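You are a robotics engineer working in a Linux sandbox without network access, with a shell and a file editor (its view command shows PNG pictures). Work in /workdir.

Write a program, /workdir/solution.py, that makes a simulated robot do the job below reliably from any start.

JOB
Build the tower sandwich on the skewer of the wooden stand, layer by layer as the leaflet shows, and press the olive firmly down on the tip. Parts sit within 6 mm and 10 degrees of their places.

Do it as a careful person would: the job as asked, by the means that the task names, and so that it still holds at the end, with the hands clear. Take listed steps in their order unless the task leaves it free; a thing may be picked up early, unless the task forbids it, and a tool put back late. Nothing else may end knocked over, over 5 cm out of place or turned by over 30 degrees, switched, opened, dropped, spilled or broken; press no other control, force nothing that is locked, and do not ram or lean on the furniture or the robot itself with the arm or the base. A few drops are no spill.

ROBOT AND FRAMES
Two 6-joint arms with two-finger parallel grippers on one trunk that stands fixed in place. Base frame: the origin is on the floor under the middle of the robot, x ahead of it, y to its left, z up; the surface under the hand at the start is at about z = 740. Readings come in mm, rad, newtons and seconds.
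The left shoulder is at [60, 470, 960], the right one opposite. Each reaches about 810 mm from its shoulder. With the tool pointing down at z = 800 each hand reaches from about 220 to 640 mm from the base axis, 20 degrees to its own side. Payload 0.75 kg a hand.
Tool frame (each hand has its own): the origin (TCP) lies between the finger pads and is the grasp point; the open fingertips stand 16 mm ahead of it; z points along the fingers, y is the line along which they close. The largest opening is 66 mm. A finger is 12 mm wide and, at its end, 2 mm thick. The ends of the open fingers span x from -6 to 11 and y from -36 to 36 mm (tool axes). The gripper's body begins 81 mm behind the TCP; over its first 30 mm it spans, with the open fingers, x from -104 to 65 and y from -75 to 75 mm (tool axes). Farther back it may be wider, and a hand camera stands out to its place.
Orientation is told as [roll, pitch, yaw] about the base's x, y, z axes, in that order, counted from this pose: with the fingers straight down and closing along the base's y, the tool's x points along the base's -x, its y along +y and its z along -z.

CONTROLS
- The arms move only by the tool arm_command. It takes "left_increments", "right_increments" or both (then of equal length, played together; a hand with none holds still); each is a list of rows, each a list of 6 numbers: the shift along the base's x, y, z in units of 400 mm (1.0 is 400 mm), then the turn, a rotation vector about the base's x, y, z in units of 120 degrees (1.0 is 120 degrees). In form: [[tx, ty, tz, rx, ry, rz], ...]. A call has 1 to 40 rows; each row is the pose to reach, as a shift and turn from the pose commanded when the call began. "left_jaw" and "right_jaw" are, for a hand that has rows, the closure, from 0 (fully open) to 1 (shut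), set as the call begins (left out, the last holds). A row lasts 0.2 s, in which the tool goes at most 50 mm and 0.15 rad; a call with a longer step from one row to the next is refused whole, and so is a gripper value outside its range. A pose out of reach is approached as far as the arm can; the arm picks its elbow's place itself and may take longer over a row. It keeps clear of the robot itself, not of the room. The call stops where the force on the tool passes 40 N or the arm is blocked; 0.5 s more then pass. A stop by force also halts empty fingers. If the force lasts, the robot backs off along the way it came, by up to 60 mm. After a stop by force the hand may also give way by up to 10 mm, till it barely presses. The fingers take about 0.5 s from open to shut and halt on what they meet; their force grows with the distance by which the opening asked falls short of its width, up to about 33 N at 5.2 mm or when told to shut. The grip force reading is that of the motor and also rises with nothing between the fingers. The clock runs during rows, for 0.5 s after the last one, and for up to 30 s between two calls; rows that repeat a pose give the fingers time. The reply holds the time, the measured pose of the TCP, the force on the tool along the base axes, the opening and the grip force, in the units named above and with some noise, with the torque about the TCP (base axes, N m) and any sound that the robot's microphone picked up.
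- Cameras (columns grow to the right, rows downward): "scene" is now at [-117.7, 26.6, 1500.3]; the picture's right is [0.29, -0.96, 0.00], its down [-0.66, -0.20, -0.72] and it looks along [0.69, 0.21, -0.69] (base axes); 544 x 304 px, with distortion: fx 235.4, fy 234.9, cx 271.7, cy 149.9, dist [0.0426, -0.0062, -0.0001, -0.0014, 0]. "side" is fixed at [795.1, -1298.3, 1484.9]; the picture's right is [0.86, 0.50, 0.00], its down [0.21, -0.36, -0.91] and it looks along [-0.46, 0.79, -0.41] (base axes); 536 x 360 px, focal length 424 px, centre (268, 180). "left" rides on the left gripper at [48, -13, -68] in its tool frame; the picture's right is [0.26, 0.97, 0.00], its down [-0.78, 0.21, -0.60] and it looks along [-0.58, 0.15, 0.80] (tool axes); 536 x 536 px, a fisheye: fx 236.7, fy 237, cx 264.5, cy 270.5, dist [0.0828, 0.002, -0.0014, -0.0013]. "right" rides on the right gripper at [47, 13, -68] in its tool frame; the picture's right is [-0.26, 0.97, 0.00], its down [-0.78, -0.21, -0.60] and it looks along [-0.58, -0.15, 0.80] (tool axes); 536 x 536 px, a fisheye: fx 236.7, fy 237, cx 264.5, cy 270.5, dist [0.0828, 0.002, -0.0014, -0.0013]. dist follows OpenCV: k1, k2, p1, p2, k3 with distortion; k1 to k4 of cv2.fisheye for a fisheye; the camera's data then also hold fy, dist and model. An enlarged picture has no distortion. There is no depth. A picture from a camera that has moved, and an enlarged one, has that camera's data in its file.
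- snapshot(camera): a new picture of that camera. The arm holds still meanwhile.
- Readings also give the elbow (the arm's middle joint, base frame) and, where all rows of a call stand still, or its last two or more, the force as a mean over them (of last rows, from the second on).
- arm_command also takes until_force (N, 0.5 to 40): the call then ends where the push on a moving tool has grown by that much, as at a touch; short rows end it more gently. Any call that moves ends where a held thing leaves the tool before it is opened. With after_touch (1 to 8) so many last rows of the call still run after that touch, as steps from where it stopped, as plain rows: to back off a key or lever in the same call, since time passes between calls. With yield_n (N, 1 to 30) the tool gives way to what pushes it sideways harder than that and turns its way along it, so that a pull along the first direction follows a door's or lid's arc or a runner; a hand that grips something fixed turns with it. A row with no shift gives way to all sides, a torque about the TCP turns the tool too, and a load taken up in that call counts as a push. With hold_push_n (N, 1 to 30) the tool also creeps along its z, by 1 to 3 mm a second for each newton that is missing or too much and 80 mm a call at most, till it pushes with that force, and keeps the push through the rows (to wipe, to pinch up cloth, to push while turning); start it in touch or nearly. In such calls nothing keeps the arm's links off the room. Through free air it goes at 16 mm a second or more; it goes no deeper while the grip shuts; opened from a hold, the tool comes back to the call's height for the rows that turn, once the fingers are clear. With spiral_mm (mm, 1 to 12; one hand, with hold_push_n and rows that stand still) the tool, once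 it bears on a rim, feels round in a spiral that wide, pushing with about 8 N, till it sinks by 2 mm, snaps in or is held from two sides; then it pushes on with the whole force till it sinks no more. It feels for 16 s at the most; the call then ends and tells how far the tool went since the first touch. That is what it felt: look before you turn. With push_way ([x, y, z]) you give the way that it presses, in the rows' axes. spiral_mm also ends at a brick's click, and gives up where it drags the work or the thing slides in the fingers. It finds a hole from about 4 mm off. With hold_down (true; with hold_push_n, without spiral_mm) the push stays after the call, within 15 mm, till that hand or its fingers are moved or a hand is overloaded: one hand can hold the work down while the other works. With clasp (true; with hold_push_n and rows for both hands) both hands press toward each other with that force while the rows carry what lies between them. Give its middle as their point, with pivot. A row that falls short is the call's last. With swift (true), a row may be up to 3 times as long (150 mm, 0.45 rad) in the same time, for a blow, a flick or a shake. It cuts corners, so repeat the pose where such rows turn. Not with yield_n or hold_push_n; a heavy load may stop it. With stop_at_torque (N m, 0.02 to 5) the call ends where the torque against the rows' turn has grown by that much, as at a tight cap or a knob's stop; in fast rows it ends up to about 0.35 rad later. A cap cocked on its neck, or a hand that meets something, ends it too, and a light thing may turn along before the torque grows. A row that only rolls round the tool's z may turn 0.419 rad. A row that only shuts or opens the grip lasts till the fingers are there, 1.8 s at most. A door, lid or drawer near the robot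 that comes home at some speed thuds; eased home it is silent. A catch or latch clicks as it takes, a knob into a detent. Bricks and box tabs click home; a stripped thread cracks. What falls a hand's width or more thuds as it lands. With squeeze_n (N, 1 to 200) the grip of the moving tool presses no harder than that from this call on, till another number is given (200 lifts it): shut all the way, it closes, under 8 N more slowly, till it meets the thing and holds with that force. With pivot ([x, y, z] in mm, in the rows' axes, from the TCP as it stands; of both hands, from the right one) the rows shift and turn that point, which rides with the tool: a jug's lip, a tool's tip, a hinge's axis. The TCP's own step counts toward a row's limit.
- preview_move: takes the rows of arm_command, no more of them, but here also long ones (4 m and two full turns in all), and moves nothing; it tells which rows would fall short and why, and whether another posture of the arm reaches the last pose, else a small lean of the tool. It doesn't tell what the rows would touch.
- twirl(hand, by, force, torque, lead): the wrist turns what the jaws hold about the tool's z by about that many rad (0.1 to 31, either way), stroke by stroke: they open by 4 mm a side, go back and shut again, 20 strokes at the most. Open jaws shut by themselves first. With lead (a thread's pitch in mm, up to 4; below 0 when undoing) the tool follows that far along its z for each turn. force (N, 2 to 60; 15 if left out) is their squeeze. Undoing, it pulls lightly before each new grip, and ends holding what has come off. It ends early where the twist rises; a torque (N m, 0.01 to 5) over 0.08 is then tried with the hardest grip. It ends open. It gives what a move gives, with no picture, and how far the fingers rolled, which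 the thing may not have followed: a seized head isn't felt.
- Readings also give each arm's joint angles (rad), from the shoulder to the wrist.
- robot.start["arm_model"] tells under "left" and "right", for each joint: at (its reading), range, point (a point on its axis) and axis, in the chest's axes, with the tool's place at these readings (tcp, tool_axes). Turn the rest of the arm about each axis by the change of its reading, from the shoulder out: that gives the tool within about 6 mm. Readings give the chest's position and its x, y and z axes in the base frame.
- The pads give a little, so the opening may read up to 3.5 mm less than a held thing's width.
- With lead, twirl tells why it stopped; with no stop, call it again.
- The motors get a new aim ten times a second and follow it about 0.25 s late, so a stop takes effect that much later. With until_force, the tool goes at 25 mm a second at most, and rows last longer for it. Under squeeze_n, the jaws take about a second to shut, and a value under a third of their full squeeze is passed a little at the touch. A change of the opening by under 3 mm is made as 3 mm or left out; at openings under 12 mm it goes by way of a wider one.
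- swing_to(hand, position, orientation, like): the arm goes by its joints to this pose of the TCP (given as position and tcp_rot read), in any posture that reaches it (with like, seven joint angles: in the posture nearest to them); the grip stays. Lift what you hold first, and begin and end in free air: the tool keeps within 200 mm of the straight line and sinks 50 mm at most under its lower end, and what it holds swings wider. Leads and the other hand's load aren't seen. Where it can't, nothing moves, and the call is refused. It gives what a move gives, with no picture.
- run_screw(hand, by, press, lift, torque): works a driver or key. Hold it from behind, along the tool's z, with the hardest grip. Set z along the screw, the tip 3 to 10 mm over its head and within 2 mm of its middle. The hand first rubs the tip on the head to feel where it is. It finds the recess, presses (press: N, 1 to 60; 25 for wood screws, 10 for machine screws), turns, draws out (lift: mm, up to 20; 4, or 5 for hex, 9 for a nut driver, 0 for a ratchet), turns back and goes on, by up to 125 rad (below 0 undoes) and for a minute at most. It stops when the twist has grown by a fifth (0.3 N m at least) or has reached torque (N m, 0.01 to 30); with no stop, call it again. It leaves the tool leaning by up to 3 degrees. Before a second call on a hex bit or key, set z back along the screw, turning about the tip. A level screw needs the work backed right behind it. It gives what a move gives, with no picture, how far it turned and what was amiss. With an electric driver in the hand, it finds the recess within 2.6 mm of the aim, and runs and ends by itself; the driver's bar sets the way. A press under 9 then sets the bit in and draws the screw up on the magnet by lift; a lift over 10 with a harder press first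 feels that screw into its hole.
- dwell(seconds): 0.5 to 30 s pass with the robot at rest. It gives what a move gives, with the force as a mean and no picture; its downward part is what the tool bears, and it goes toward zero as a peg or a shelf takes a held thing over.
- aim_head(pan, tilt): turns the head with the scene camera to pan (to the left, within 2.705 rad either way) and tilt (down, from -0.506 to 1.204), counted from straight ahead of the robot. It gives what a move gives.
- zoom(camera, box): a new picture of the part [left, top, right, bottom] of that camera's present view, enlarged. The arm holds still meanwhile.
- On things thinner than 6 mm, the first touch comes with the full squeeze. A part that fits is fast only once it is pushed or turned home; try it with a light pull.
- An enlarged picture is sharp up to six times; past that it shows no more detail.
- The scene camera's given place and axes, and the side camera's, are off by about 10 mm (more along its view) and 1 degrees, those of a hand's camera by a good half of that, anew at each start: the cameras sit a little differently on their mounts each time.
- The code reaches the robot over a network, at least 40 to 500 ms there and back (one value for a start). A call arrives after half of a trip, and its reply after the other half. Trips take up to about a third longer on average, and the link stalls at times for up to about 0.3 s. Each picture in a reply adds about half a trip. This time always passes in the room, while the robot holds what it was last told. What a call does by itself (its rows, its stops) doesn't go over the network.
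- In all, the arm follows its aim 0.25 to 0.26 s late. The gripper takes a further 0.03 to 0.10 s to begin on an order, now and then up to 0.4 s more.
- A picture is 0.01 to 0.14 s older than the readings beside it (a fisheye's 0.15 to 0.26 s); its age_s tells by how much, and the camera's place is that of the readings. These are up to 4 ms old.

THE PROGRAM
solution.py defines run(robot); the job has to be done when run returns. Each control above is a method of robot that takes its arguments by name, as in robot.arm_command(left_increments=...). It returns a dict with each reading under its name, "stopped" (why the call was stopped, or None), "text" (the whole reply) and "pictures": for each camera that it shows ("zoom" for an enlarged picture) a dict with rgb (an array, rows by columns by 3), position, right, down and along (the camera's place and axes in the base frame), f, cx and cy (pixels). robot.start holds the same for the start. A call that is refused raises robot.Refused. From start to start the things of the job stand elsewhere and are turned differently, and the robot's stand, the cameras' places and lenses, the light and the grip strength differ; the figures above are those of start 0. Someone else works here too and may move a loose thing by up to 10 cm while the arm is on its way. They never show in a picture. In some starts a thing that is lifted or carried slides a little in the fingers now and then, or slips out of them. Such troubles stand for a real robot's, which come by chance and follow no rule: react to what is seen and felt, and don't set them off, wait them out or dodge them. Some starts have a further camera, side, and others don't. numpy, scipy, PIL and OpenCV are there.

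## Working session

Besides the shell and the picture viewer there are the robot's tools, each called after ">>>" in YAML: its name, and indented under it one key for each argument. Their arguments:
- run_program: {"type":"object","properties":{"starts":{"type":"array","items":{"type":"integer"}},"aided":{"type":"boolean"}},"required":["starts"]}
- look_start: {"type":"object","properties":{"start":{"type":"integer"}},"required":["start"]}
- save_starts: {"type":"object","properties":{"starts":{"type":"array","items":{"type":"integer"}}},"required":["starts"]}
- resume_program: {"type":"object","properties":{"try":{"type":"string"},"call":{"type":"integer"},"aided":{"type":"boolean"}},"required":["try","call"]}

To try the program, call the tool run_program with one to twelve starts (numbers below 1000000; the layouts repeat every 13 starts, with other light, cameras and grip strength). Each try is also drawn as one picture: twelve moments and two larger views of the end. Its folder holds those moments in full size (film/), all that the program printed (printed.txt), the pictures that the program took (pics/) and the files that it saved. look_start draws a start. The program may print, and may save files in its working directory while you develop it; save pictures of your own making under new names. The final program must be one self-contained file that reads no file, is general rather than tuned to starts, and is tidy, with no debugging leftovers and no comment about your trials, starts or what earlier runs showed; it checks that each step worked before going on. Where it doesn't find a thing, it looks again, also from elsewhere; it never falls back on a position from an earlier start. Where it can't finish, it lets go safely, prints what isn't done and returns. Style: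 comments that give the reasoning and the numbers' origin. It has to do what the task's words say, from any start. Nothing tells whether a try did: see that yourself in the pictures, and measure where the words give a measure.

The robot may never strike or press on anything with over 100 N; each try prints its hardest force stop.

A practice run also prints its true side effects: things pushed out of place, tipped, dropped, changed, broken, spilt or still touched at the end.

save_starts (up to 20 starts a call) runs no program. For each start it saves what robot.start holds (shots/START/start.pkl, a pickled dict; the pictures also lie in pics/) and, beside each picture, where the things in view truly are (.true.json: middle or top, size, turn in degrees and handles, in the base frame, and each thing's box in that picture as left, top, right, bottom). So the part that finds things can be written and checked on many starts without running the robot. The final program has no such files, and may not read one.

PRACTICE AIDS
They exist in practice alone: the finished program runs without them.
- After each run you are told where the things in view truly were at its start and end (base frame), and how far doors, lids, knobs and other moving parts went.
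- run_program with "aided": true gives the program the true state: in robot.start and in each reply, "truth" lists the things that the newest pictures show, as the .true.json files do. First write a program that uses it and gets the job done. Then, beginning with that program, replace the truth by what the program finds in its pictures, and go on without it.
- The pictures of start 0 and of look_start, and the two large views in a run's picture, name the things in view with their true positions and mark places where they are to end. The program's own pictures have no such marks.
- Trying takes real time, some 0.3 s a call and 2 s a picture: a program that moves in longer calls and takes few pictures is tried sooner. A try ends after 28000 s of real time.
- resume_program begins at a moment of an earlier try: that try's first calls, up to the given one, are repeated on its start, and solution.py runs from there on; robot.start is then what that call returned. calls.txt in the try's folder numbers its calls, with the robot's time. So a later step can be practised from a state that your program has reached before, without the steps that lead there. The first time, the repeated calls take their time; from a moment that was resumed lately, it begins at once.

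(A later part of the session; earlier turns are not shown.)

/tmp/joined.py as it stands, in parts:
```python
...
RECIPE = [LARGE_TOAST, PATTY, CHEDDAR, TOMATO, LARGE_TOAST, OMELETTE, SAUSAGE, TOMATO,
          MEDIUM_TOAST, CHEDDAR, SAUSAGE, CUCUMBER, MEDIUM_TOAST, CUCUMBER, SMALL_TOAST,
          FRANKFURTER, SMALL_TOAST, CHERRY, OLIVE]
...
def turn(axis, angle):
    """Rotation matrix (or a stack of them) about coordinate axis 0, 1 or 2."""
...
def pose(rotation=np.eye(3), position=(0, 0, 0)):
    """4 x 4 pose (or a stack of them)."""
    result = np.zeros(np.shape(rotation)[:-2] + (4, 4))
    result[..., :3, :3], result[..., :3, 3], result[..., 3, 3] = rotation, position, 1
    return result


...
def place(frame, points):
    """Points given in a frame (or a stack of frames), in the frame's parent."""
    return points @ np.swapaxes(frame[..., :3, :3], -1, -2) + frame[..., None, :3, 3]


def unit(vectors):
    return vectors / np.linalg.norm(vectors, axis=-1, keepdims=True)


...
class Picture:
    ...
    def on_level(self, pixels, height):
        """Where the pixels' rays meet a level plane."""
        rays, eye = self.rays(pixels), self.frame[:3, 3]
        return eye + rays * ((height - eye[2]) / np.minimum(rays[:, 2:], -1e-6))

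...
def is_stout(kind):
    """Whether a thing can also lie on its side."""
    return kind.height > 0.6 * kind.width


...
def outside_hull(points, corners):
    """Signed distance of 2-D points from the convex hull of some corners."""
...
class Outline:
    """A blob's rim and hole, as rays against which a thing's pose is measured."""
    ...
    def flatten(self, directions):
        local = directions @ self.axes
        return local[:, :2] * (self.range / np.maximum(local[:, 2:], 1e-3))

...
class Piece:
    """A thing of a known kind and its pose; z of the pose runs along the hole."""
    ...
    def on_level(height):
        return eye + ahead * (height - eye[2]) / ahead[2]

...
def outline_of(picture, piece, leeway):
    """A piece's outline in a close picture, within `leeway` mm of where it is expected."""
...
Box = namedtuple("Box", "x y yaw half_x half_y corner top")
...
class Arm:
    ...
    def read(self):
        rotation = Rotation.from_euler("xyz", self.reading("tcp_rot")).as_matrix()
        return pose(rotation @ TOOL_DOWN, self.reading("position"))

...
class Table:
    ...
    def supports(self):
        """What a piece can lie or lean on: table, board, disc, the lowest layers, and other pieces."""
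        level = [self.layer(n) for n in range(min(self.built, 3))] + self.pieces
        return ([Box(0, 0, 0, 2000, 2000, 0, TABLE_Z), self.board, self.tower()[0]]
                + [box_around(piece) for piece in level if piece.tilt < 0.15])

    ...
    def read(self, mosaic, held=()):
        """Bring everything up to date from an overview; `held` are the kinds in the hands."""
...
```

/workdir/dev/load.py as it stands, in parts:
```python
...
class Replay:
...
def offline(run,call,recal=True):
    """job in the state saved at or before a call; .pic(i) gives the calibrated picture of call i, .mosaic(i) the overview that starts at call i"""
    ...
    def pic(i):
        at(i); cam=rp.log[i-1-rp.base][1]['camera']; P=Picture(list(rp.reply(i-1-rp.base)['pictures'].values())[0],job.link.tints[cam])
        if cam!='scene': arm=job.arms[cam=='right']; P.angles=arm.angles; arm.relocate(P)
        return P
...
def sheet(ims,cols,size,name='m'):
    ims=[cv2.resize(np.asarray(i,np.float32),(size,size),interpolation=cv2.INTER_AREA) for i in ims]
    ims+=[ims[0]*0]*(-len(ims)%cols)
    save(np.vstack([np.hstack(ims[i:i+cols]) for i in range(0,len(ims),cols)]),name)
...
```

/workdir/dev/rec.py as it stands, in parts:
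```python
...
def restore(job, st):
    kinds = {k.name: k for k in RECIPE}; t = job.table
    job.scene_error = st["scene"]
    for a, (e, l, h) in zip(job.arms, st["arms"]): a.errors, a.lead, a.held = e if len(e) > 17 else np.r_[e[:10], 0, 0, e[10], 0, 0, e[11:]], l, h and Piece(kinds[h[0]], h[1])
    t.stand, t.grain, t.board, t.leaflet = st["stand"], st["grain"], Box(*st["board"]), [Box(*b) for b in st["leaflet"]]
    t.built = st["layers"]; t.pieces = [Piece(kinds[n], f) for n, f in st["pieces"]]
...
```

```bash
cd /workdir && cat dev/parts/p9* dev/exp_lying.py dev/load.py dev/t75.py dev/sub.py
```

```text
# ---------------------------------------------------------------- planning

# Setting a piece down and taking it again is worth a skew of 0.2 rad or a gap of only 2 mm.
DETOUR = 6


def cheapest(entries):
    return min(entries, key=lambda entry: entry.cost, default=NO_GRIP)


def sighting_shift(arm, heading):
    """With the piece so far aside, the hand camera sees the tip past it and the fingers."""
    return turn(2, heading) @ np.array([60, 45 * arm.sign, 0])


def carrying_grips(arms, piece, table):
    """For each arm and lean, the best grip with which a piece can be moved."""
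    leans = CARRYING_LEANS + FLAT_LEANS * is_stout(piece.kind)
    return (cheapest(grips_on(arm, piece, lean, table, relay=True)) for lean in leans for arm in arms)


def hemmed_in(arms, table):
    """The pieces that lie on the stand, or that the growing tower would make much harder to grip."""
    yield from filter(table.bears, table.pieces)
    for piece in table.pieces:
        later = table.grown(max(n for n, kind in enumerate(RECIPE) if kind is piece.kind))
        later.pieces = []
        if all(grip.cost > DETOUR for grip in carrying_grips(arms, piece, later)):
            now, then = (cheapest(carrying_grips(arms, piece, t)).cost for t in (table, later))
            if then > min(now + 3, NO_GRIP.cost - 1):
                yield piece


# A way to push a piece aside: the tool's pose behind it, and the shift from there.
Shove = namedtuple("Shove", "cost piece arm tool shift")


def shoves_for(arms, piece, table):
    """Ways to push a piece away from the stand with the shut fingertips. Close behind the disc no
    finger fits between the two, and no arm is long enough to grip from beyond. A slice that stands
    on its edge is pushed high up on its face, so that it falls over."""
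    away, on_edge = piece.middle[:2] - table.stand, piece.tilt > 1 and not is_stout(piece.kind)
    if np.linalg.norm(away) > PLATE.width / 2 + piece.kind.width / 2 + 50 and not on_edge:
        return
    level = piece.surface[:, 2].max() - 10 if on_edge else piece.surface[:, 2].min() + 4
    others = table.things(piece)
    ground, skewer = [table.board] + table.tower(), others[-1:]
    # The fingers point at most square to the push, or they would ride up on the piece.
    leans, skews = (grid.ravel() for grid in np.meshgrid(CARRYING_LEANS + FLAT_LEANS[:1],
                                                         np.radians(np.arange(-90, 91, 15))))
    for slant in np.radians(np.arange(-75, 76, 15)):
        heading = np.arctan2(away[1], away[0]) + slant
        ahead = turn(2, heading)[:, 0]
        if clearance(others, piece.surface + 35 * ahead + 2 * UP, 0, table=False) < 1:
            continue
        axes = leaning(heading + skews + np.pi * (leans < 0), leans)
        behind = piece.middle + ahead * (((piece.surface - piece.middle) @ ahead).min() - 10)
        tips = axes @ FINGERTIP.T
        tools = pose(axes, np.c_[behind[:2] - tips.mean(axis=2)[:, :2], level - tips[:, 2].min(axis=1)])
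        down = np.stack([raised(tools, height) for height in (HOVER, 27, 12, 0)], axis=1)
        along = np.stack([pose(position=ahead * length + UP * height) @ tools
                          for length, height in ((15, 0), (30, 0), (45, 0), (45, HOVER))], axis=1)
        for arm in arms:
            costs = (2 * slant ** 2 + skews ** 2 + 20 * on_edge * (1 - abs(piece.axis @ ahead))
                     + path_costs(arm, down, ground, table.loose() + skewer, 1)
                     + path_costs(arm, along, ground, table.loose(piece) + skewer, 1))
            yield Shove(costs.min(), piece, arm, tools[costs.argmin()], 45 * ahead)


class Planner:
    """Plans the way of a piece onto the skewer, with the tower as it will be at that kind's turn."""

    def __init__(self, arms, table, kind):
        self.arms, self.kind, self.now = arms, kind, table
        self.table = table.grown(RECIPE.index(kind, table.built))

    def release_level(self, hand):
        """Height of the piece's middle when it is let go. The layers turn at the lightest touch, and
        the hand's height is only good to 4 mm, so piece and fingertips stay that far over them.
        The olive needs all the hold that the tip can give it."""
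        fingertips, spare = place(hand, FINGERTIP)[:, 2].min(), 1 if self.kind is OLIVE else 4
        return UNDERSIDES[self.table.built] + spare + max(self.kind.height / 2, 2 - fingertips)

    def threading(self, arm, hand):
        """Cost and heading of the best way down the skewer, for a hand placed so on the piece."""
        table, kind = self.table, self.kind
        headings = np.radians(np.arange(-180, 180, 2.0))
        if is_square(kind):  # the leaflet shows the squares' sides in line
            askew = (headings - table.grain + np.pi / 4) % (np.pi / 2) - np.pi / 4
            in_line = np.abs(askew) < 0.07  # 4 of the 10 degrees that are allowed
            headings, handicaps = headings[in_line], (askew[in_line] / 0.03) ** 2
        else:
            headings, handicaps = headings[::2], 0
        levels = np.linspace(TIP_Z + 22 + kind.height / 2, self.release_level(hand), 10)
        paths = pose(turn(2, headings[:, None] + 0 * levels), np.c_[[table.stand] * 10, levels]) @ hand
        aside = pose(paths[:, 0, :3, :3], paths[:, 0, :3, 3] + sighting_shift(arm, headings))
        paths = np.concatenate([aside[:, None], paths, paths[:, -1:] @ pose(position=-45 * UP)], axis=1)
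        ground, things = [table.board] + table.tower(), table.loose() + [post(*table.stand, 2.5, TIP_Z)]
        costs = handicaps + path_costs(arm, paths, ground, things, opening_for(kind))
        return costs.min(), headings[np.argmin(costs)]

    @cached_property
    def ways(self):
        """The arms and leans with which the piece can be threaded, and their costs."""
        costs = {(arm, lean): self.threading(arm, hand_on(self.kind, lean))[0]
                 for arm in self.arms for lean in THREADING_LEANS + FLAT_LEANS * is_stout(self.kind)}
        return {way: cost for way, cost in costs.items() if cost < np.inf}

    def staging(self, arm, hand, lie, without=None):
        """Cost and pose of the best free spot on the board on which this hand can set the piece
        down level, and from which it can then be threaded. For `lie`, see lie_of."""
        kind, board, things = self.kind, self.table.board, self.table.things(without)
        if lie is None:  # a square can be taken again by any of its sides, a round piece anyhow
            ranked = sorted(self.ways, key=lambda way: -self.ways[way] - 4 * abs(way[1] - BEST_LEAN))
            takers = [(taker, hand_on(kind, lean)) for taker, lean in dict(ranked).items()]
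            alike, level, worst = 9 if is_square(kind) else 1, kind.height / 2, NO_GRIP.cost
        else:  # its top has to face a hand; failing that, a free spot is at least a step forward
            takers = [(taker, lie @ hand_on(kind, lean)) for taker in self.arms for lean in FLAT_LEANS]
            alike, level, worst = 36, kind.width / 2, 3 * DETOUR
        xs, ys = np.arange(-board.half_x, board.half_x, 25) + board.x, np.arange(-300, 500, 25)
        spots = np.stack(np.meshgrid(xs, ys, [BOARD_Z + level]), -1).reshape(-1, 3)
        room = np.minimum(sideways(things, spots).min(axis=1), -sideways([board], spots)[:, 0] + 10)
        room -= 0.7 * kind.width
        headings = np.arange(36) * np.pi / 18
        best = (np.inf, None)
        near = np.linalg.norm(spots[:, :2] - [400, self.table.stand[1]], axis=1)
        for index in [i for i in np.argsort(near - 6 * np.minimum(room, 25)) if room[i] > 6][:60]:
            frames = pose(turn(2, headings), spots[index])
            costs = reach_costs(arm, kind, frames @ hand, [board], things)
            if costs.min() < best[0]:
                taking = np.min([reach_costs(taker, kind, frames @ hold, [board], things)
                                 for taker, hold in takers] + [np.full(36, worst)], axis=0)
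                costs += np.tile(taking.reshape(-1, alike).min(axis=0), 36 // alike)
                costs += max(25 - room[index], 0) / 10
                if costs.min() < best[0]:
                    best = (costs.min(), frames[np.argmin(costs)])
            if best[0] < 0.5:
                break
        return best

    def direct(self, pieces):
        """The best grip with which one of these pieces can be taken straight to the skewer. One that
        lies on its side is rather stood up first, as it may come to sit askew in the fingers."""
        return cheapest(grip._replace(cost=grip.cost + cost + 3 * DETOUR * (piece.tilt > 1))
                        for (arm, lean), cost in self.ways.items()
                        for piece in pieces for grip in grips_on(arm, piece, lean, self.now))

    def relay(self, pieces, best=NO_GRIP):
        """The best grip with which one of them can be moved to a better spot, if it beats `best`."""
        grips = [grip for piece in pieces for grip in carrying_grips(self.arms, piece, self.now)]
        for grip in sorted(grips, key=lambda grip: grip.cost):
            if grip.cost + DETOUR < best.cost:
                cost = self.staging(grip.arm, hand_on(self.kind, grip.lean), lie_of(grip), grip.piece)[0]
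                best = cheapest([best, grip._replace(cost=grip.cost + DETOUR + cost)])
        return best


# ---- experiment: stout pieces are let fall, and fetched again
def fetch(job, kind):
    table = job.table
    for a in job.arms: a.mishaps = []
    for attempt in range(9):
        try:
            job.survey()
            if job.holders():
                job.set_down(job.holders()[0]); continue
            if all(p.kind is not kind for p in table.pieces): job.search()
            pieces = [p for p in table.pieces if p.kind is kind]
            planner = Planner(job.arms, table, kind)
            grip = planner.relay(pieces, planner.direct(pieces))
            if grip.cost >= 100:
                grip = job.way_to_move(pieces); job.moves.clear()
            if grip.cost >= 100:
                table.pieces = [p for p in table.pieces if p not in pieces]
                raise Trouble("no grip")
            if isinstance(grip, Shove):
                note("LAYER SHOVE"); job.shove(grip.arm, grip.piece, grip.tool, grip.shift); continue
            note("LAYER", str(grip.piece), "tilt %.2f" % grip.piece.tilt, grip.piece.axis, grip.arm.side, "lean", grip.lean, "cost %.1f" % grip.cost, "RELAY" * grip.relay, "ASLIES" * (lie_of(grip) is not None))
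            grip = job.take(grip)
            if grip.relay:
                job.set_down(grip.arm, lie_of(grip)); note("found LAID", table.pieces[-1].axis); continue
            job.measure_held(grip.arm, swing=True)
            note("found FETCHED", kind.name, attempt)
            return grip.arm
        except SETBACKS:
            trace()
            for arm in job.arms: arm.mishaps.append(arm.tool)
    note("found FAILED", kind.name)
def run(robot):
    job = Job(robot); job.prepare(0); rng = np.random.default_rng()
    for kind in (OLIVE,) * 6 + (FRANKFURTER, FRANKFURTER, CHERRY, CHERRY) + (OLIVE,) * 4:
        arm = fetch(job, kind)
        if not arm: continue
        for _ in range(600):
            spot = np.array([rng.uniform(430, 610), rng.uniform(-150, 330), rng.uniform(778, 805)])
            tool = pose(turn(2, rng.uniform(-3, 3)) @ turn(1, rng.uniform(0.7, 1.6) * rng.choice([-1, 1])), spot) @ np.linalg.inv(arm.held.frame)
            a = arm.angles_for(tool)
            if arm.slack(a) > 0.05 and arm.clearance(job.table.boxes() + BODY, a) > 10 and sideways(job.table.things(), spot).min() > 35:
                try: arm.travel(tool, job.table.boxes())
                except Trouble: trace(); continue
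                break
        note("DROP", kind.name, (arm.tool @ arm.held.frame)[:3, 3])
        arm.held = None; arm.follow([], 3, 50)
import glob,pickle,sys,json,os,time
_src=''.join(open(f).read() for f in sorted(glob.glob('/workdir/dev/parts/p*.py')))
open('/tmp/joined.py','w').write(_src)
exec(compile(_src,'/tmp/joined.py','exec'))
np.set_printoptions(precision=2,suppress=True,linewidth=220)
def save(img,name='m'): cv2.imwrite(f'/workdir/dev/out/{name}.png',np.clip(img,0,255).astype(np.uint8)[...,::-1] if img.ndim==3 else np.clip(img,0,255).astype(np.uint8))
def truth(s):
    seen={}
    for f in glob.glob(f'/workdir/shots/{s%13}/pics/*.true.json'):
        for t in json.load(open(f))['things']: seen[(t['name'],tuple(t['centre']))]=t
    return list(seen.values())
class Replay:
    """serves the recorded replies in order"""
    class Refused(Exception): pass
    def __init__(s,run):
        d=read_rec(run); s.start=d['start']; s.log=d['log']; s.i=0; s.base=d.get('base',0)
    def reply(s,i):
        r=dict(s.log[i][2])
        if r.get('pictures'): r['pictures']={k:dict(v,rgb=cv2.imdecode(v['rgb'],1)) for k,v in r['pictures'].items()}
        return r
    def __getattr__(s,name):
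        def f(**kw):
            if s.i>=len(s.log): raise EOFError
            assert s.log[s.i][0]==name,(s.i,s.log[s.i][0],name)
            s.i+=1; return s.reply(s.i-1)
        return f
_r=open('/workdir/dev/rec.py').read(); exec(_r[_r.index('def restore'):_r.index('def resumed')])
def snap(job): pass
def stamp(m): pass
def trace(): import traceback; traceback.print_exc()
def offline(run,call,recal=True):
    """job in the state saved at or before a call; .pic(i) gives the calibrated picture of call i, .mosaic(i) the overview that starts at call i"""
    rp=Replay(run); job=Job(rp); job.rp=rp; st=pickle.load(open(f'/workdir/runs/{run}/state.pkl','rb'))['states']
    restore(job,([s for s in st if s['call']<=call] or st[:1])[-1])
    if recal and os.path.exists(f'/workdir/runs/{run}/recal.pkl'):
        es,job.scene_error=pickle.load(open(f'/workdir/runs/{run}/recal.pkl','rb'))
        for a,e in zip(job.arms,es): a.errors=e
    def at(i):
        j=i-1-rp.base
        while j>=0 and rp.log[j][0] in('zoom','snapshot'): j-=1
        job.link.readings=rp.reply(j) if j>=0 else rp.start
    def pic(i):
        at(i); cam=rp.log[i-1-rp.base][1]['camera']; P=Picture(list(rp.reply(i-1-rp.base)['pictures'].values())[0],job.link.tints[cam])
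        if cam!='scene': arm=job.arms[cam=='right']; P.angles=arm.angles; arm.relocate(P)
        return P
    def mosaic(i):
        m=stitch(pic(i),[pic(i+k) for k in range(1,8) if i+k-1-rp.base<len(rp.log) and rp.log[i+k-1-rp.base][0]=="zoom"]); m.frame=nudged(m.given,job.scene_error); return m
    job.at,job.pic,job.mosaic=at,pic,mosaic
    v=([s for s in st if s['call']<=call] or st[:1])[-1].get('view')
    if v: job.table.view=mosaic(v[1]) if v[0]==run else offline(v[0],0).mosaic(v[1]); job.table.view.frame=nudged(job.table.view.given,job.scene_error)
    at(call)
    return job
def sheet(ims,cols,size,name='m'):
    ims=[cv2.resize(np.asarray(i,np.float32),(size,size),interpolation=cv2.INTER_AREA) for i in ims]
    ims+=[ims[0]*0]*(-len(ims)%cols)
    save(np.vstack([np.hstack(ims[i:i+cols]) for i in range(0,len(ims),cols)]),name)
def poly(im,px,c): cv2.polylines(im,[(px*16).astype(np.int32)],True,c,1,cv2.LINE_8,4)
def note(*a): print(*a)
NAMES={'large toast square':LARGE_TOAST,'medium toast square':MEDIUM_TOAST,'small toast square':SMALL_TOAST,'chicken patty':PATTY,'cheddar square':CHEDDAR,'tomato round':TOMATO,'omelette square':OMELETTE,'sausage round':SAUSAGE,'cucumber round':CUCUMBER}
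def from_truth(s):
    class R: start=pickle.load(open(f'/workdir/shots/{s}/start.pkl','rb')); Refused=Exception
    job=Job(R)
    for t in truth(s):
        if 'stand' in t['name']: job.table.stand=np.array(t['centre'][:2]); job.table.grain=np.radians(t['yaw'])
        elif t['name'] in NAMES: job.table.pieces.append(Piece(NAMES[t['name']],upright(*t['centre'],np.radians(t['yaw']))))
    job.table.board=Box(457,90,0,159,438,0,BOARD_Z)
    return job

def heading_of(frame): return np.arctan2(frame[1, 0], frame[0, 0])
# pictures of a dev run by call numbers: t75.py run call ...
exec(open('/workdir/dev/load.py').read())
rp=Replay(sys.argv[1]); ims=[]
for c in map(int,sys.argv[2:]):
    im=list(rp.reply(c-1-rp.base)['pictures'].values())[0]['rgb'].copy(); im=cv2.resize(im,(330,330),interpolation=cv2.INTER_AREA)
    cv2.putText(im,str(c),(2,16),0,0.6,(0,0,255),2); ims.append(im)
sheet(ims,4,330)
import glob
def sub(p,a,b):
    p=(glob.glob('/workdir/dev/parts/'+p+'*.py') or ['/workdir/dev/'+p])[0]; s=open(p).read(); assert s.count(a)==1,(p,a,s.count(a)); open(p,'w').write(s.replace(a,b))
def between(p,a,b,new):
    p=(glob.glob('/workdir/dev/parts/'+p+'*.py') or ['/workdir/dev/'+p])[0]; s=open(p).read(); assert s.count(a)==1,(p,a,s.count(a)); i=s.index(a); j=s.index(b,i) if b else len(s); open(p,'w').write(s[:i]+new+s[j:])
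```

View /workdir/dev/out/m.png

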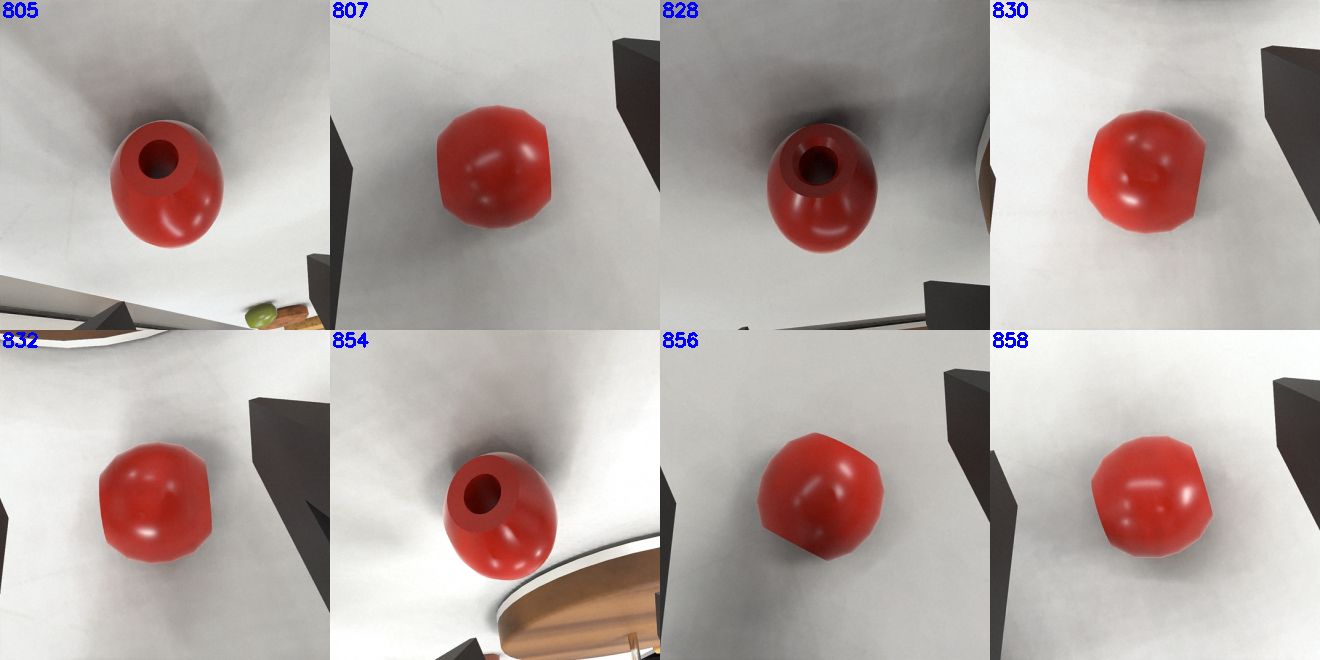

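```bash
cd /workdir && cat dev/locs.py; ls runs | grep 055; grep -n -B3 -A12 "805\b" runs/055_start1012/log.txt | head -70
```

```text
# yields (call, picture, expected piece, job) for each locate picture of a run
import re
def locs(run):
    kinds={k.name:k for k in RECIPE}; last=None
    for l in open(f'/workdir/runs/{run}/log.txt'):
        m=re.match(r' *(\d+) LAYER \d+ (.*) at \((.*)\)',l)
        if m: last=(int(m[1]),kinds[m[2]],np.array(eval(m[3])))
        m=re.match(r' *(\d+)   locate',l)
        if m:
            c=int(m[1]); job=offline(run,c); T=job.table
            near=[p for p in T.pieces if p.kind is last[1] and np.linalg.norm(p.middle-last[2])<4]
            piece=near[0] if near else Piece(last[1],upright(*last[2]))
            yield c,job.pic(c),piece,job
def helds(run):
    """(call, picture in the tool frame, nominal held piece, squash, log line)"""
    kinds={k.name:k for k in RECIPE}; last=None; job=offline(run,70)
    for l in open(f'/workdir/runs/{run}/log.txt'):
        m=re.match(r' *(\d+) LAYER \d+ (.*) at \(.*\) tilt \S+ (\w+) lean (\S+)',l)
        if m: last=(kinds[m[2]],job.arms[m[3]=='right'],float(m[4]))
        m=re.match(r' *(\d+)   held',l)
        if m:
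            c=int(m[1]); kind,arm,lean=last; P=job.pic(c); P.frame=np.linalg.inv(arm.tool)@P.frame
            yield c,P,Piece(kind,np.linalg.inv(hand_on(kind,lean))),min((arm.reading('width')+1)/kind.width,1),l.strip()
055_start1005
055_start1007
055_start1009
055_start1010
055_start1012
276- 803   found cherry tomato at (536, -82, 765) tilt 1.57
277- 803 table 0 [406.08  58.  ] 2.7 19 []
278- 803 LAYER cherry tomato at (536, -82, 765) tilt 1.57 [0.27 0.96 0.  ] right lean -0.7 cost 6.1 RELAY 
279: 805   locate [ 0.95  1.36 -1.98] [ 0. -0.  1.] 1.02
280: 805     both [ 0.86  1.02 -1.93] [ 0. -0.  1.] 0.84
281- 807   locate [-0.45 -1.12  1.88] [ 0.34  0.94 -0.  ] 0.44
282- 807     both [-0.46 -1.11  1.88] [0.33 0.94 0.  ] 0.33
283- 809   at grip [ 0.35 -0.6  -1.25 -0.23  0.05  0.05]
284- 811   set down at [451.71 -50.   765.  ] -70
285- 817 found LAID [-0.94 -0.34  0.  ]
286- 826   found cherry tomato at (450, -49, 765) tilt 1.57
287- 826 table 0 [406.07  58.01] 2.7 19 []
288- 826 LAYER cherry tomato at (450, -49, 765) tilt 1.57 [ 0.91  0.41 -0.  ] right lean -0.7 cost 6.4 RELAY 
289- 828   locate [ 1.84  0.83 -1.99] [-0. -0.  1.] 1.00
290- 828     both [ 1.66  0.7  -1.96] [ 0. -0.  1.] 0.89
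291- 830   locate [-0.04 -0.37  1.92] [0.94 0.35 0.  ] 0.35
292- 830     both [-0.06 -0.41  1.9 ] [ 0.94  0.35 -0.  ] 0.39
```

```bash
cd /workdir && cat > dev/t77.py <<'EOF'
# data set of the outlines of stout pieces in locate pictures: t77.py out run ...
exec(open('/workdir/dev/load.py').read())
import re
def note(*a): pass
kinds={k.name:k for k in RECIPE}; out=[]
for run in sys.argv[2:]:
    job=offline(run,10**6); last=None
    states=pickle.load(open(f'/workdir/runs/{run}/state.pkl','rb'))['states']
    for l in open(f'/workdir/runs/{run}/log.txt'):
        m=re.match(r' *(\d+) LAYER (?:\d+ )?(.*) at \((.*?)\)',l)
        if m: last=(int(m[1]),kinds[m[2]],np.array(eval(m[3]),float))
        m=re.match(r' *(\d+)   locate \[(.*?)\] \[(.*?)\] (\S+)',l)
        if m and last and is_stout(last[1]):
            c=int(m[1]); kind=last[1]; axis=np.array(m[3].split(),float)
            restore(job,[s for s in states if s['call']<=c][-1])
            P=job.pic(c); mid=P.on_level(np.array(P.size)/2,last[2][2])[0]+np.array(m[2].split(),float)
            z=unit(axis); x=unit(np.cross(z,[0.3,0.5,0.1])); fr=pose(np.array([x,np.cross(z,x),z]).T,mid)
            try: o=outline_of(P,Piece(kind,fr),12)
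            except Trouble as t: print(run,c,t); continue
            out.append(dict(run=run,call=c,kind=kind.name,o=o.__dict__,supports=[tuple(b) for b in job.table.supports()],axis=axis,mid=mid,misfit=float(m[4]),
                            thumb=cv2.imencode('.jpg',cv2.resize(np.uint8(P.rgb.clip(0,255)),(220,220),interpolation=cv2.INTER_AREA))[1]))
    print(run,len(out),flush=True); del job
pickle.dump(out,open(f'/workdir/dev/out/{sys.argv[1]}.pkl','wb'))
EOF
time python3 dev/t77.py lying 055_start1005 055_start1007 055_start1009 055_start1010 055_start1012 2>&1 | tail; time python3 dev/t77.py normal $(ls runs | grep -E "^0(54|47|41|40|39)_") 2>&1 | tail -3
```

```text
Traceback (most recent call last):
  File "/workdir/dev/t77.py", line 7, in <module>
    job=offline(run,10**6); last=None
  File "<string>", line 51, in offline
  File "<string>", line 40, in at
IndexError: list index out of range
  File "<string>", line 51, in offline
  File "<string>", line 40, in at
IndexError: list index out of range
real	0m2.462s
user	0m2.608s
sys	0m0.402s

real	0m1.862s
user	0m2.227s
sys	0m0.168s
```

```bash
cd /workdir && sed -i 's/offline(run,10\*\*6)/offline(run,100)/' dev/t77.py && time python3 dev/t77.py lying 055_start1005 055_start1007 055_start1009 055_start1010 055_start1012 2>&1 | tail; time python3 dev/t77.py normal $(ls runs | grep -E "^0(54|47|41|40|39)_") 2>&1 | tail -3
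```

```text
055_start1005 111
055_start1007 152
055_start1009 322
055_start1010 376
055_start1012 458
054_start1012 123
054_start1014 128
054_start1027 132
real	0m54.134s
user	0m56.072s
sys	0m1.433s

real	1m4.440s
user	1m15.236s
sys	0m2.352s
```

```bash
cd /workdir && cat > dev/t78.py <<'EOF'
exec(open('/workdir/dev/load.py').read())
D=pickle.load(open('/workdir/dev/out/lying.pkl','rb'))
print(Counter((d['kind'],abs(d['axis'][2])>0.9) for d in D))
idx=[i for i,d in enumerate(D) if d['kind']=='olive' and abs(d['axis'][2])<0.9][::7][:40]
ims=[]
for i in idx:
    d=D[i]; im=cv2.imdecode(d['thumb'],1)[30:190,30:190].copy()
    cv2.putText(im,'%d %.2f %s'%(i,d['misfit'],'H' if d['o']['hole'] is not None else ''),(2,12),0,0.45,(0,0,255),1); ims.append(im)
sheet(ims,8,160)
EOF
python3 dev/t78.py
```

```text
Counter({('olive', np.False_): 369, ('olive', np.True_): 33, ('cherry tomato', np.True_): 19, ('cherry tomato', np.False_): 19, ('frankfurter', np.True_): 10, ('frankfurter', np.False_): 8})
```

View /workdir/dev/out/m.png

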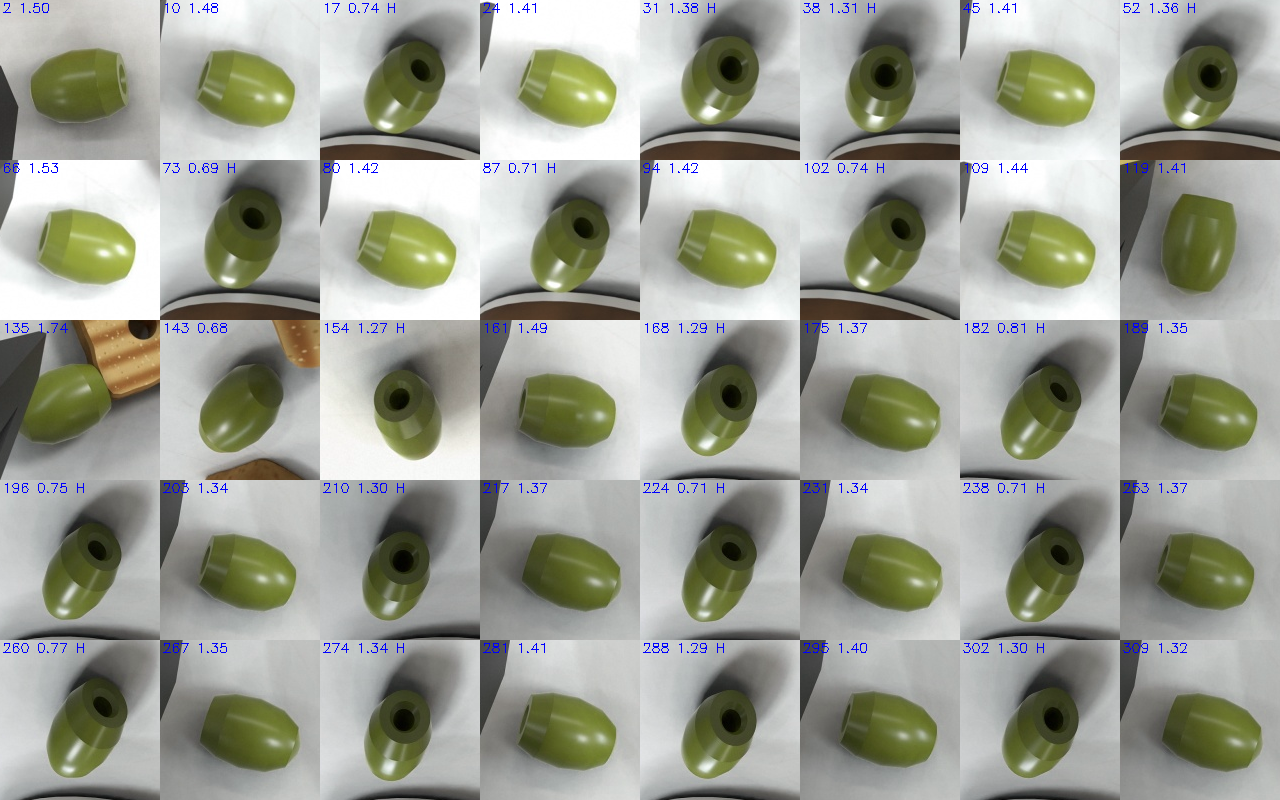

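```bash
cd /workdir && grep -n "OLIVE" dev/parts/*.py | grep -v "^dev/parts/p0" ; cat > dev/t79.py <<'EOF'
exec(open('/workdir/dev/load.py').read())
def load(n):
    D=pickle.load(open(f'/workdir/dev/out/{n}.pkl','rb'))
    for d in D:
        o=Outline.__new__(Outline); o.__dict__=d['o']; d['o']=o; d['supports']=[Box(*b) for b in d['supports']]
    return D
L=[d for d in load('lying') if d['kind']=='olive']; N=[d for d in load('normal') if d['kind']=='olive']
ly=[d for d in L if abs(d['axis'][2])<0.1 and abs(d['mid'][2]-761.6)<1]
up=[d for d in N if abs(d['axis'][2])>0.99 and d['mid'][2]>760]
print(len(ly),len(up))
V=ly[::12]+up[::2]
a=np.arange(32)*np.pi/16
def verts(p):
    z=np.r_[0,p[:4]]; r=p[4:]
    return np.vstack([np.c_[ri*np.cos(a),ri*np.sin(a),np.full(32,zi-12.5)] for zi,ri in zip(z,r)])
def frame_of(d,q,p):
    R=turn(2,q[2])@turn(1,(np.pi/2+q[3]) if d in LY else 0)
    return pose(R,[q[0],q[1],752-(verts(p)@R[2]).min()+q[4]])
class IdList(list):
    def __contains__(s,x): return any(x is y for y in s)
LY=IdList(ly)
def res(d,q,p):
    o=d['o']; return np.r_[outside_hull(o.points,o.flatten(place(frame_of(d,q,p),verts(p))-o.eye))[::3],q[3]/0.1,q[4]/0.3]
p=np.array([5.3,11.8,19,24.8,6.6,8.85,9.65,8.55,5.5]); Q=[]
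for d in V:
    h=np.arctan2(d['axis'][1],d['axis'][0])
    f=[least_squares(lambda q:res(d,q,p),np.r_[d['mid'][:2],hh,0,0],loss='soft_l1',f_scale=0.3) for hh in (h,h+np.pi)]
    f.sort(key=lambda r:r.cost); Q.append(f[0].x); print(d['run'],d['call'],d in LY,d['o'].hole is not None,'%.2f %.2f'%(f[0].cost,f[1].cost),f[0].x[3:])
x=least_squares(lambda x:np.concatenate([res(d,x[9+5*i:14+5*i],x[:9]) for i,d in enumerate(V)]),np.r_[p,np.ravel(Q)],loss='soft_l1',f_scale=0.2,max_nfev=12)
print(x.x[:9],np.abs(x.fun).mean()); print(x.x[9:].reshape(-1,5)[:,3:].T)
EOF
time python3 dev/t79.py
```

```text
dev/parts/p3_shapes.py:27:    slopes = np.linspace(0, 0.9, 6) if kind in (CHERRY, OLIVE) else np.linspace(0, np.pi / 2, 3)
dev/parts/p3_shapes.py:147:        if kind in (OLIVE, PLATE):  # they have no hole on top
dev/parts/p7_grips.py:83:    if piece.tilt > 1 and piece.kind is not OLIVE:  # on its side, either end may come up
dev/parts/p8_scene.py:108:        self.awaited &= not arrived or layer.kind is OLIVE
dev/parts/p9_plan.py:83:        fingertips, spare = place(hand, FINGERTIP)[:, 2].min(), 1 if self.kind is OLIVE else 4
dev/parts/pa_job.py:166:        if piece.kind is OLIVE and abs(frame[2, 2]) < 0.5:  # on its side: its top has no hole
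dev/parts/pa_job.py:220:        if held.kind is OLIVE:
dev/parts/pa_job.py:225:        if swing and held.kind is not OLIVE:
dev/parts/pa_job.py:332:        tools = pose(axes, np.r_[table.stand, UNDERSIDES[-1] + OLIVE.height] - axes @ PAD)
351 45
055_start1005 164 True False 0.83 2.49 [-0.02  0.02]
055_start1005 362 True True 1.03 1.25 [ 0.06 -0.01]
055_start1005 503 True True 0.83 1.02 [ 0.07 -0.01]
055_start1005 623 True False 1.87 2.44 [0.03 0.  ]
055_start1005 765 True False 0.62 2.23 [0.02 0.01]
055_start1005 1063 True False 0.87 1.75 [-0.03  0.02]
055_start1005 1204 True False 0.77 2.15 [0.06 0.02]
055_start1005 1344 True False 0.41 4.07 [0.01 0.01]
055_start1005 1541 True False 1.23 5.16 [0.03 0.02]
055_start1007 351 True False 3.49 3.53 [-0.11 -0.  ]
055_start1009 181 True False 1.31 3.37 [ 0.08 -0.02]
055_start1009 343 True True 0.77 29.03 [0.07 0.02]
055_start1009 488 True True 0.97 1.43 [0.05 0.01]
055_start1009 630 True True 0.81 19.79 [-0.1   0.06]
055_start1009 776 True True 0.61 28.45 [0.06 0.02]
055_start1009 916 True True 0.89 1.46 [-0.1   0.07]
055_start1009 1058 True True 0.68 0.97 [-0.09  0.05]
055_start1009 1200 True True 0.95 1.40 [-0.1   0.07]
055_start1009 1489 True True 1.24 18.49 [0.06 0.07]
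055_start1009 1631 True True 1.01 1.38 [0.05 0.  ]
055_start1009 1775 True True 0.99 1.37 [ 0.05 -0.  ]
055_start1009 1919 True True 0.65 1.11 [0.06 0.01]
055_start1009 2063 True True 0.83 1.27 [-0.1   0.06]
055_start1009 2206 True True 0.77 12.86 [-0.1   0.06]
055_start1010 361 True False 1.86 4.28 [0.11 0.01]
055_start1010 716 True False 0.91 2.78 [0.06 0.01]
055_start1012 185 True False 1.57 3.79 [0.02 0.02]
055_start1012 364 True True 1.01 1.25 [ 0.05 -0.  ]
055_start1012 572 True False 1.36 2.84 [0.05 0.01]
055_start1012 1080 True False 1.06 1.15 [-0.14  0.04]
039_start507 143 False False 1.28 1.28 [0.   0.08]
039_start508 732 False False 1.15 1.15 [0.   0.05]
039_start510 777 False False 1.42 1.42 [0.   0.03]
039_start512 781 False False 1.56 1.56 [-0.    0.07]
040_start514 759 False False 1.59 1.59 [0.   0.07]
040_start516 886 False False 1.29 1.29 [-0.   0.1]
040_start517 832 False False 2.23 2.23 [-0.    0.01]
040_start518 729 False False 1.23 1.23 [0.   0.07]
040_start520 141 False False 1.69 1.69 [0.   0.02]
041_start621 827 False False 1.10 1.10 [0.   0.05]
041_start623 711 False False 1.63 1.63 [0.   0.08]
041_start624 875 False False 1.30 1.30 [0.   0.06]
041_start626 738 False False 1.23 1.23 [0.   0.05]
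047_start801 722 False False 1.44 1.44 [-0.    0.09]
047_start802 898 False False 0.78 0.78 [-0.    0.04]
047_start804 750 False False 1.53 1.53 [-0.    0.07]
047_start806 140 False False 1.27 1.27 [0.  0.1]
047_start806 885 False False 0.81 0.81 [0.   0.05]
054_start1008 792 False False 1.62 1.62 [0.   0.07]
054_start1010 896 False False 1.90 1.90 [0.   0.11]
054_start1011 882 False False 0.93 0.93 [0.   0.04]
054_start1014 913 False False 1.37 1.37 [-0.    0.06]
054_start1027 892 False False 1.19 1.19 [-0.    0.05]
[ 5.71 12.11 18.78 24.48  6.71  9.12  9.71  8.99  5.54] 0.12421003900814309
[[ 0.    0.11  0.11  0.02  0.01 -0.03  0.09  0.01  0.02 -0.11  0.05  0.1   0.11 -0.1   0.11 -0.1  -0.09 -0.1   0.07  0.11  0.12  0.11 -0.1  -0.1   0.11  0.04  0.01  0.11  0.04 -0.08  0.   -0.   -0.   -0.    0.    0.
  -0.    0.    0.   -0.   -0.   -0.   -0.    0.    0.    0.   -0.   -0.    0.    0.    0.    0.   -0.  ]
 [ 0.   -0.1  -0.1  -0.01 -0.01 -0.   -0.01 -0.01 -0.02 -0.01 -0.03 -0.04 -0.03  0.01 -0.02  0.02  0.01  0.01  0.01 -0.04 -0.06 -0.02  0.01  0.01  0.   -0.02 -0.   -0.07 -0.   -0.02  0.08  0.   -0.    0.01  0.01  0.
  -0.02  0.01  0.02  0.    0.01  0.01  0.01  0.01 -0.01  0.01  0.18 -0.    0.02  0.02  0.    0.01  0.  ]]
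real	0m31.614s
user	0m33.372s
sys	0m0.104s
```

```bash
cd /workdir && cat dev/parts/p8*; grep -n -A32 "^def sight_outline" dev/parts/p6*; grep -h -A7 "PRESS" runs/054_start10{08,09,10}/log.txt | cut -c1-100
```

```text
# ---------------------------------------------------------------- what is where

def upright(x, y, z, heading=0.0):
    return pose(turn(2, heading), (x, y, z))


def cover(picture, piece, scale=1.0):
    """Mask of a piece in a picture, made smaller or larger about its middle."""
    return silhouette(picture, piece.middle + scale * (piece.surface - piece.middle))


class Table:
    """What is known of the things on the table."""

    def __init__(self):
        self.stand = None  # x, y of the skewer
        self.grain = 0.0  # heading of the stand's wood grain, to which the squares are laid
        self.board = None
        self.leaflet = []
        self.pieces = []  # those that lie about
        self.held = Counter()  # the kinds that were in the hands at the last overview
        self.built = 0  # how many layers are on the skewer
        self.awaited = False  # whether the next layer has been brought over the tip
        self.perched = False  # whether it has stuck there
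        self.view = None  # the last overview with everything accounted for, and nothing on the disc

    def layer(self, number):
        """A layer of the recipe in its place."""
        kind = RECIPE[number]
        return Piece(kind, upright(*self.stand, UNDERSIDES[number] + kind.height / 2, self.grain))

    def grown(self, built):
        """The table as it will be with so many layers."""
        later = copy(self)
        later.built = built
        return later

    def missing(self):
        return Counter(RECIPE[self.built:]) - Counter(piece.kind for piece in self.pieces) - self.held

    def tower(self):
        """Posts for the stand's disc and for each layer, however that is turned."""
        return [post(*self.stand, PLATE.width / 2, PLATE_TOP)] + [
            post(*self.stand, np.linalg.norm(vertices(kind)[:, :2], axis=1).max(), foot + kind.height)
            for kind, foot in zip(RECIPE[:self.built], UNDERSIDES)]

    def bears(self, piece):
        """Whether a piece has fallen on the stand's disc."""
        return np.linalg.norm(piece.middle[:2] - self.stand) < PLATE.width / 2

    def loose(self, without=None):
        return self.leaflet + [box_around(piece) for piece in self.pieces if piece is not without]

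    def supports(self):
        """What a piece can lie or lean on: table, board, disc, the lowest layers, and other pieces."""
        level = [self.layer(n) for n in range(min(self.built, 3))] + self.pieces
        return ([Box(0, 0, 0, 2000, 2000, 0, TABLE_Z), self.board, self.tower()[0]]
                + [box_around(piece) for piece in level if piece.tilt < 0.15])

    def things(self, without=None):
        # The skewer counts thicker than it is, as a knock at its tip would topple the stand.
        return self.loose(without) + self.tower() + [post(*self.stand, 7, TIP_Z + 5)]

    def boxes(self):
        return [self.board] + self.things()

    def wide_berth(self):
        """The boxes for a long round without an overview, in which the stand may be moved."""
        return self.boxes() + [post(*self.stand, 100, TIP_Z)]

    def shades(self, picture):
        """Masks of the stand's disc and of the layers in a picture, with 2 mm to spare."""
        masks = []
        for box, foot in zip(self.tower(), [BOARD_Z, *UNDERSIDES]):
            rims = np.r_[ring(box.corner + 2, foot)[0], ring(box.corner + 2, box.top + 2)[0]]
            masks.append(silhouette(picture, rims + [*self.stand, 0]))
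        return masks[0], np.any([masks[0] & False] + masks[1:], axis=0)

    def find_stand(self, mosaic):
        """The stand's disc is by far the broadest patch of colour."""
        depth = ndimage.distance_transform_edt(ndimage.binary_fill_holes(mosaic.vivid))
        if depth.max() < 55:
            raise Trouble("the stand isn't to be seen")
        deepest = np.unravel_index(depth.argmax(), depth.shape)[::-1]
        middle = mosaic.on_level(deepest, PLATE_TOP - PLATE.height / 2)[0]
        near = silhouette(mosaic, ring(PLATE.width / 2 + 22)[0] + middle)
        disc = max(find_blobs(mosaic, mosaic.vivid & near), key=lambda blob: blob.area)
        self.stand = fit_pose(PLATE, upright(*middle), [Outline(disc, middle)],
                              [20, 20, 0.1, 1e-3, 1e-3, 1e-3])[0][:2, 3]

    def count_layers(self, mosaic, changed):
        """A piece that was brought over the tip has arrived if the hand is empty and the layer's place
        has taken on its colour. Even on a layer much like it, four fifths of that place change."""
        self.built = min(self.built, len(RECIPE) - 1)  # the olive alone can come off again
        layer = self.layer(self.built)

        def shows(piece):
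            patch = Blob(mosaic, np.s_[0:, 0:], cover(mosaic, piece, 0.75))
            note("  grown?" if piece is layer else "  perched?", "%.2f %.1f" % (changed[patch.mask].mean(), patch.colour_cost(layer.kind, mosaic.white)), patch.hsv / [1, 1, mosaic.white])  # DEV
            return changed[patch.mask].mean() > 0.6 and patch.colour_cost(piece.kind, mosaic.white) < 15

        gone = self.awaited and self.missing()[layer.kind] > 0
        arrived = gone and shows(layer)
        self.perched = gone and not arrived and shows(Piece(layer.kind, upright(*self.stand, TIP_Z)))
        self.built += int(arrived)
        self.awaited &= not arrived or layer.kind is OLIVE

    def not_wood(self, picture):
        """Mask of what lies on the stand's disc. Gloss and shadow leave the wood's hue within
        3 degrees; toast, the most alike of what the tower can hide, is 7 degrees from it."""
        disc, layers = self.shades(picture)
        wood = disc & ~layers & picture.vivid
        hue = Blob(picture, np.s_[0:, 0:], wood).hsv[0] if wood.any() else 0
        return ndimage.binary_opening(disc & (picture.hue_apart(hue) > 4), np.ones((5, 5)))

    def add_pieces(self, picture, least, strange):
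        """Find the missing pieces among the patches of colour that no known thing explains.
        What is `strange` on a known thing is a piece that has fallen on it."""
        known, layers = self.shades(picture)
        for piece in self.pieces:
            known |= cover(picture, piece, 1.15)
        blobs = []
        for blob in find_blobs(picture, picture.vivid & ~layers & (~known | strange), least):
            spot = picture.on_level(blob.middle, TABLE_Z)[0]
            if (WORK_X[0] < spot[0] < WORK_X[1] and WORK_Y[0] < spot[1] < WORK_Y[1]
                    and not (self.leaflet and sideways(self.leaflet[:1], spot)[0] < 0)):
                blobs.append(blob)
        found = identify(blobs, list(self.missing().elements()), picture.white, self.supports())
        if len(found) < 5: [note("  found", str(p), "tilt %.2f" % p.tilt) for p in found]  # DEV
        self.pieces += found

    def read(self, mosaic, held=()):
        """Bring everything up to date from an overview; `held` are the kinds in the hands."""
        before = self.stand
        self.find_stand(mosaic)
        if before is None:
            self.board = find_board(mosaic, self.stand)
            self.leaflet = find_leaflet(mosaic, find_blobs(mosaic, least=200))
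            self.view = mosaic
        disc, layers = self.shades(mosaic)
        if before is None or np.linalg.norm(self.stand - before) > 3:
            self.grain = grain_of(mosaic, self.stand, layers)
        changed = mosaic.changes(self.view)
        bared = changed & self.view.vivid & ~mosaic.vivid

        def has_gone(piece):  # what the tower hides is taken to lie where it was last seen
            patch = cover(mosaic, piece) & ~disc & ~layers
            return max(changed[patch].sum() / 0.6, bared[patch].sum() / 0.1) > patch.sum() + 20

        self.held = Counter(held)
        self.pieces = [piece for piece in self.pieces if not has_gone(piece)]
        self.count_layers(mosaic, changed)
        self.add_pieces(mosaic, 200, ndimage.binary_opening(changed, np.ones((5, 5))))
        if not (self.missing() or any(map(self.bears, self.pieces))) and self.built < len(RECIPE):
            self.view = mosaic
        note("table", self.built, self.stand, "%.1f" % np.degrees(self.grain), len(self.pieces), [k.name for k in self.missing().elements()])  # DEV
145:def sight_outline(picture, piece, squash, leeway):
146-    """The same for a piece that shows no hole, after its outline."""
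147-    eye = place(np.linalg.inv(piece.frame), picture.frame[None, :3, 3])[0]
148-    points = vertices(piece.kind) * [1, squash, 1]
149-    flat = eye + (points - eye) * eye[2] / (eye[2] - points[:, 2:])
150-    outward = ring(1)[1]
151-    rim = flat[np.argmax(flat @ outward.T, axis=0)]
152-    shift, clarity = match_edges(picture, piece.frame, rim, outward, np.ones(len(rim)), (leeway, 3))
153-    return Piece(piece.kind, piece.frame @ pose(position=(*shift, 0))), clarity
154-
155-
156-def sight_swing(picture, piece, squash):
157-    """The pose after the piece's swing between the pads, and how clear that is. It shows in where
158-    the hole's lower end is seen, against a plain ground, within its upper one."""
159-    depth = piece.kind.height - 2 * chamfer_of(piece.kind)
160-    mouth = piece.frame @ pose(position=UP * depth / 2)
161-    points, outward = ring(4 * np.array([1, squash, 1]), -depth)
162-    eye = place(np.linalg.inv(mouth), picture.frame[None, :3, 3])[0]
163-    far = outward @ unit(eye * [1, 1, 0]) < -0.5  # the upper rim hides the rest
164-    shift, clarity = match_edges(picture, mouth, points[far], outward[far], np.ones(far.sum()),
165-                                 (0.3 * depth, 0.15 * depth), window=(3.5, 3.5 * squash), sharp=0.8)
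166-    # Only a ball can also swing sideways.
167-    swing = np.array([shift[1] * (piece.kind is CHERRY), -shift[0], 0]) * (1 / depth + 1 / eye[2])
168-    return Piece(piece.kind, mouth @ pose(from_rotvec(swing)) @ pose(position=-UP * depth / 2)), clarity
169-
170-
171-def sight_tip(picture, near, leeway):
172-    """The skewer's x and y from a picture taken aslant from above, and how clear that is.
173-
174-    Chrome mirrors the room, so only its shape tells: a shaft 5 mm thick that narrows over its
175-    last 8 mm to a flat of 2.2 mm. An outline has calm outside it, unlike the streaks within.
176-    """
177-    for reach in (leeway, 1):
 821 PRESS left 90 -0.08
 824   press [-0.73 -0.32  1.42] [0.3, 0.4, 4.6]
 825   press [-0.6   0.   -1.02] [-1.7, 0.7, 4.8]
 826   press [-0.6   0.02 -1.24] [-0.2, 0.6, 7.7]
 827   press [-0.49 -0.09 -1.33] [3.0, -2.1, 11.8]
 828   press [-0.45 -0.05 -1.55] [-1.3, 1.4, 11.7]
 829   press [-0.8   0.1  -1.76] [-0.7, 0.5, 13.8]
 830   [heard: snap]
--
 770 PRESS left 90 -0.08
 773   press [-2.7   0.94  2.05] [2.1, -0.9, 3.9]
 774   press [-2.9   1.42 -0.79] [1.7, -1.5, 4.8]
 775   press [-2.9   1.51 -1.08] [-2.7, 2.2, 5.2]
 776   press [-2.72  1.46 -1.15] [-8.2, 3.5, 8.4]
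 777   press [-2.4   1.1  -1.28] [-2.2, 2.6, 9.9]
 778   press [-2.12  1.37 -1.35] [-6.6, 3.4, 12.4]
 779   press [-2.11  1.28 -1.35] [-0.5, 1.7, 17.5]
--
 949 PRESS left 190 -0.08
 953   press [-0.74 -0.85 -0.89] [-2.6, 5.3, 1.9]
 954   press [-0.84 -0.96 -1.09] [-1.0, 3.9, 4.8]
 955   press [-0.85 -1.06 -1.29] [0.9, 1.5, 7.3]
 956   press [-0.86 -1.08 -1.39] [1.9, -3.7, 11.4]
 957   press [-0.67 -1.3  -1.6 ] [4.5, -5.3, 14.4]
 958   [heard: snap]
 958   press [-1.03 -0.86 -2.51] [-0.1, 2.0, 13.0]
```

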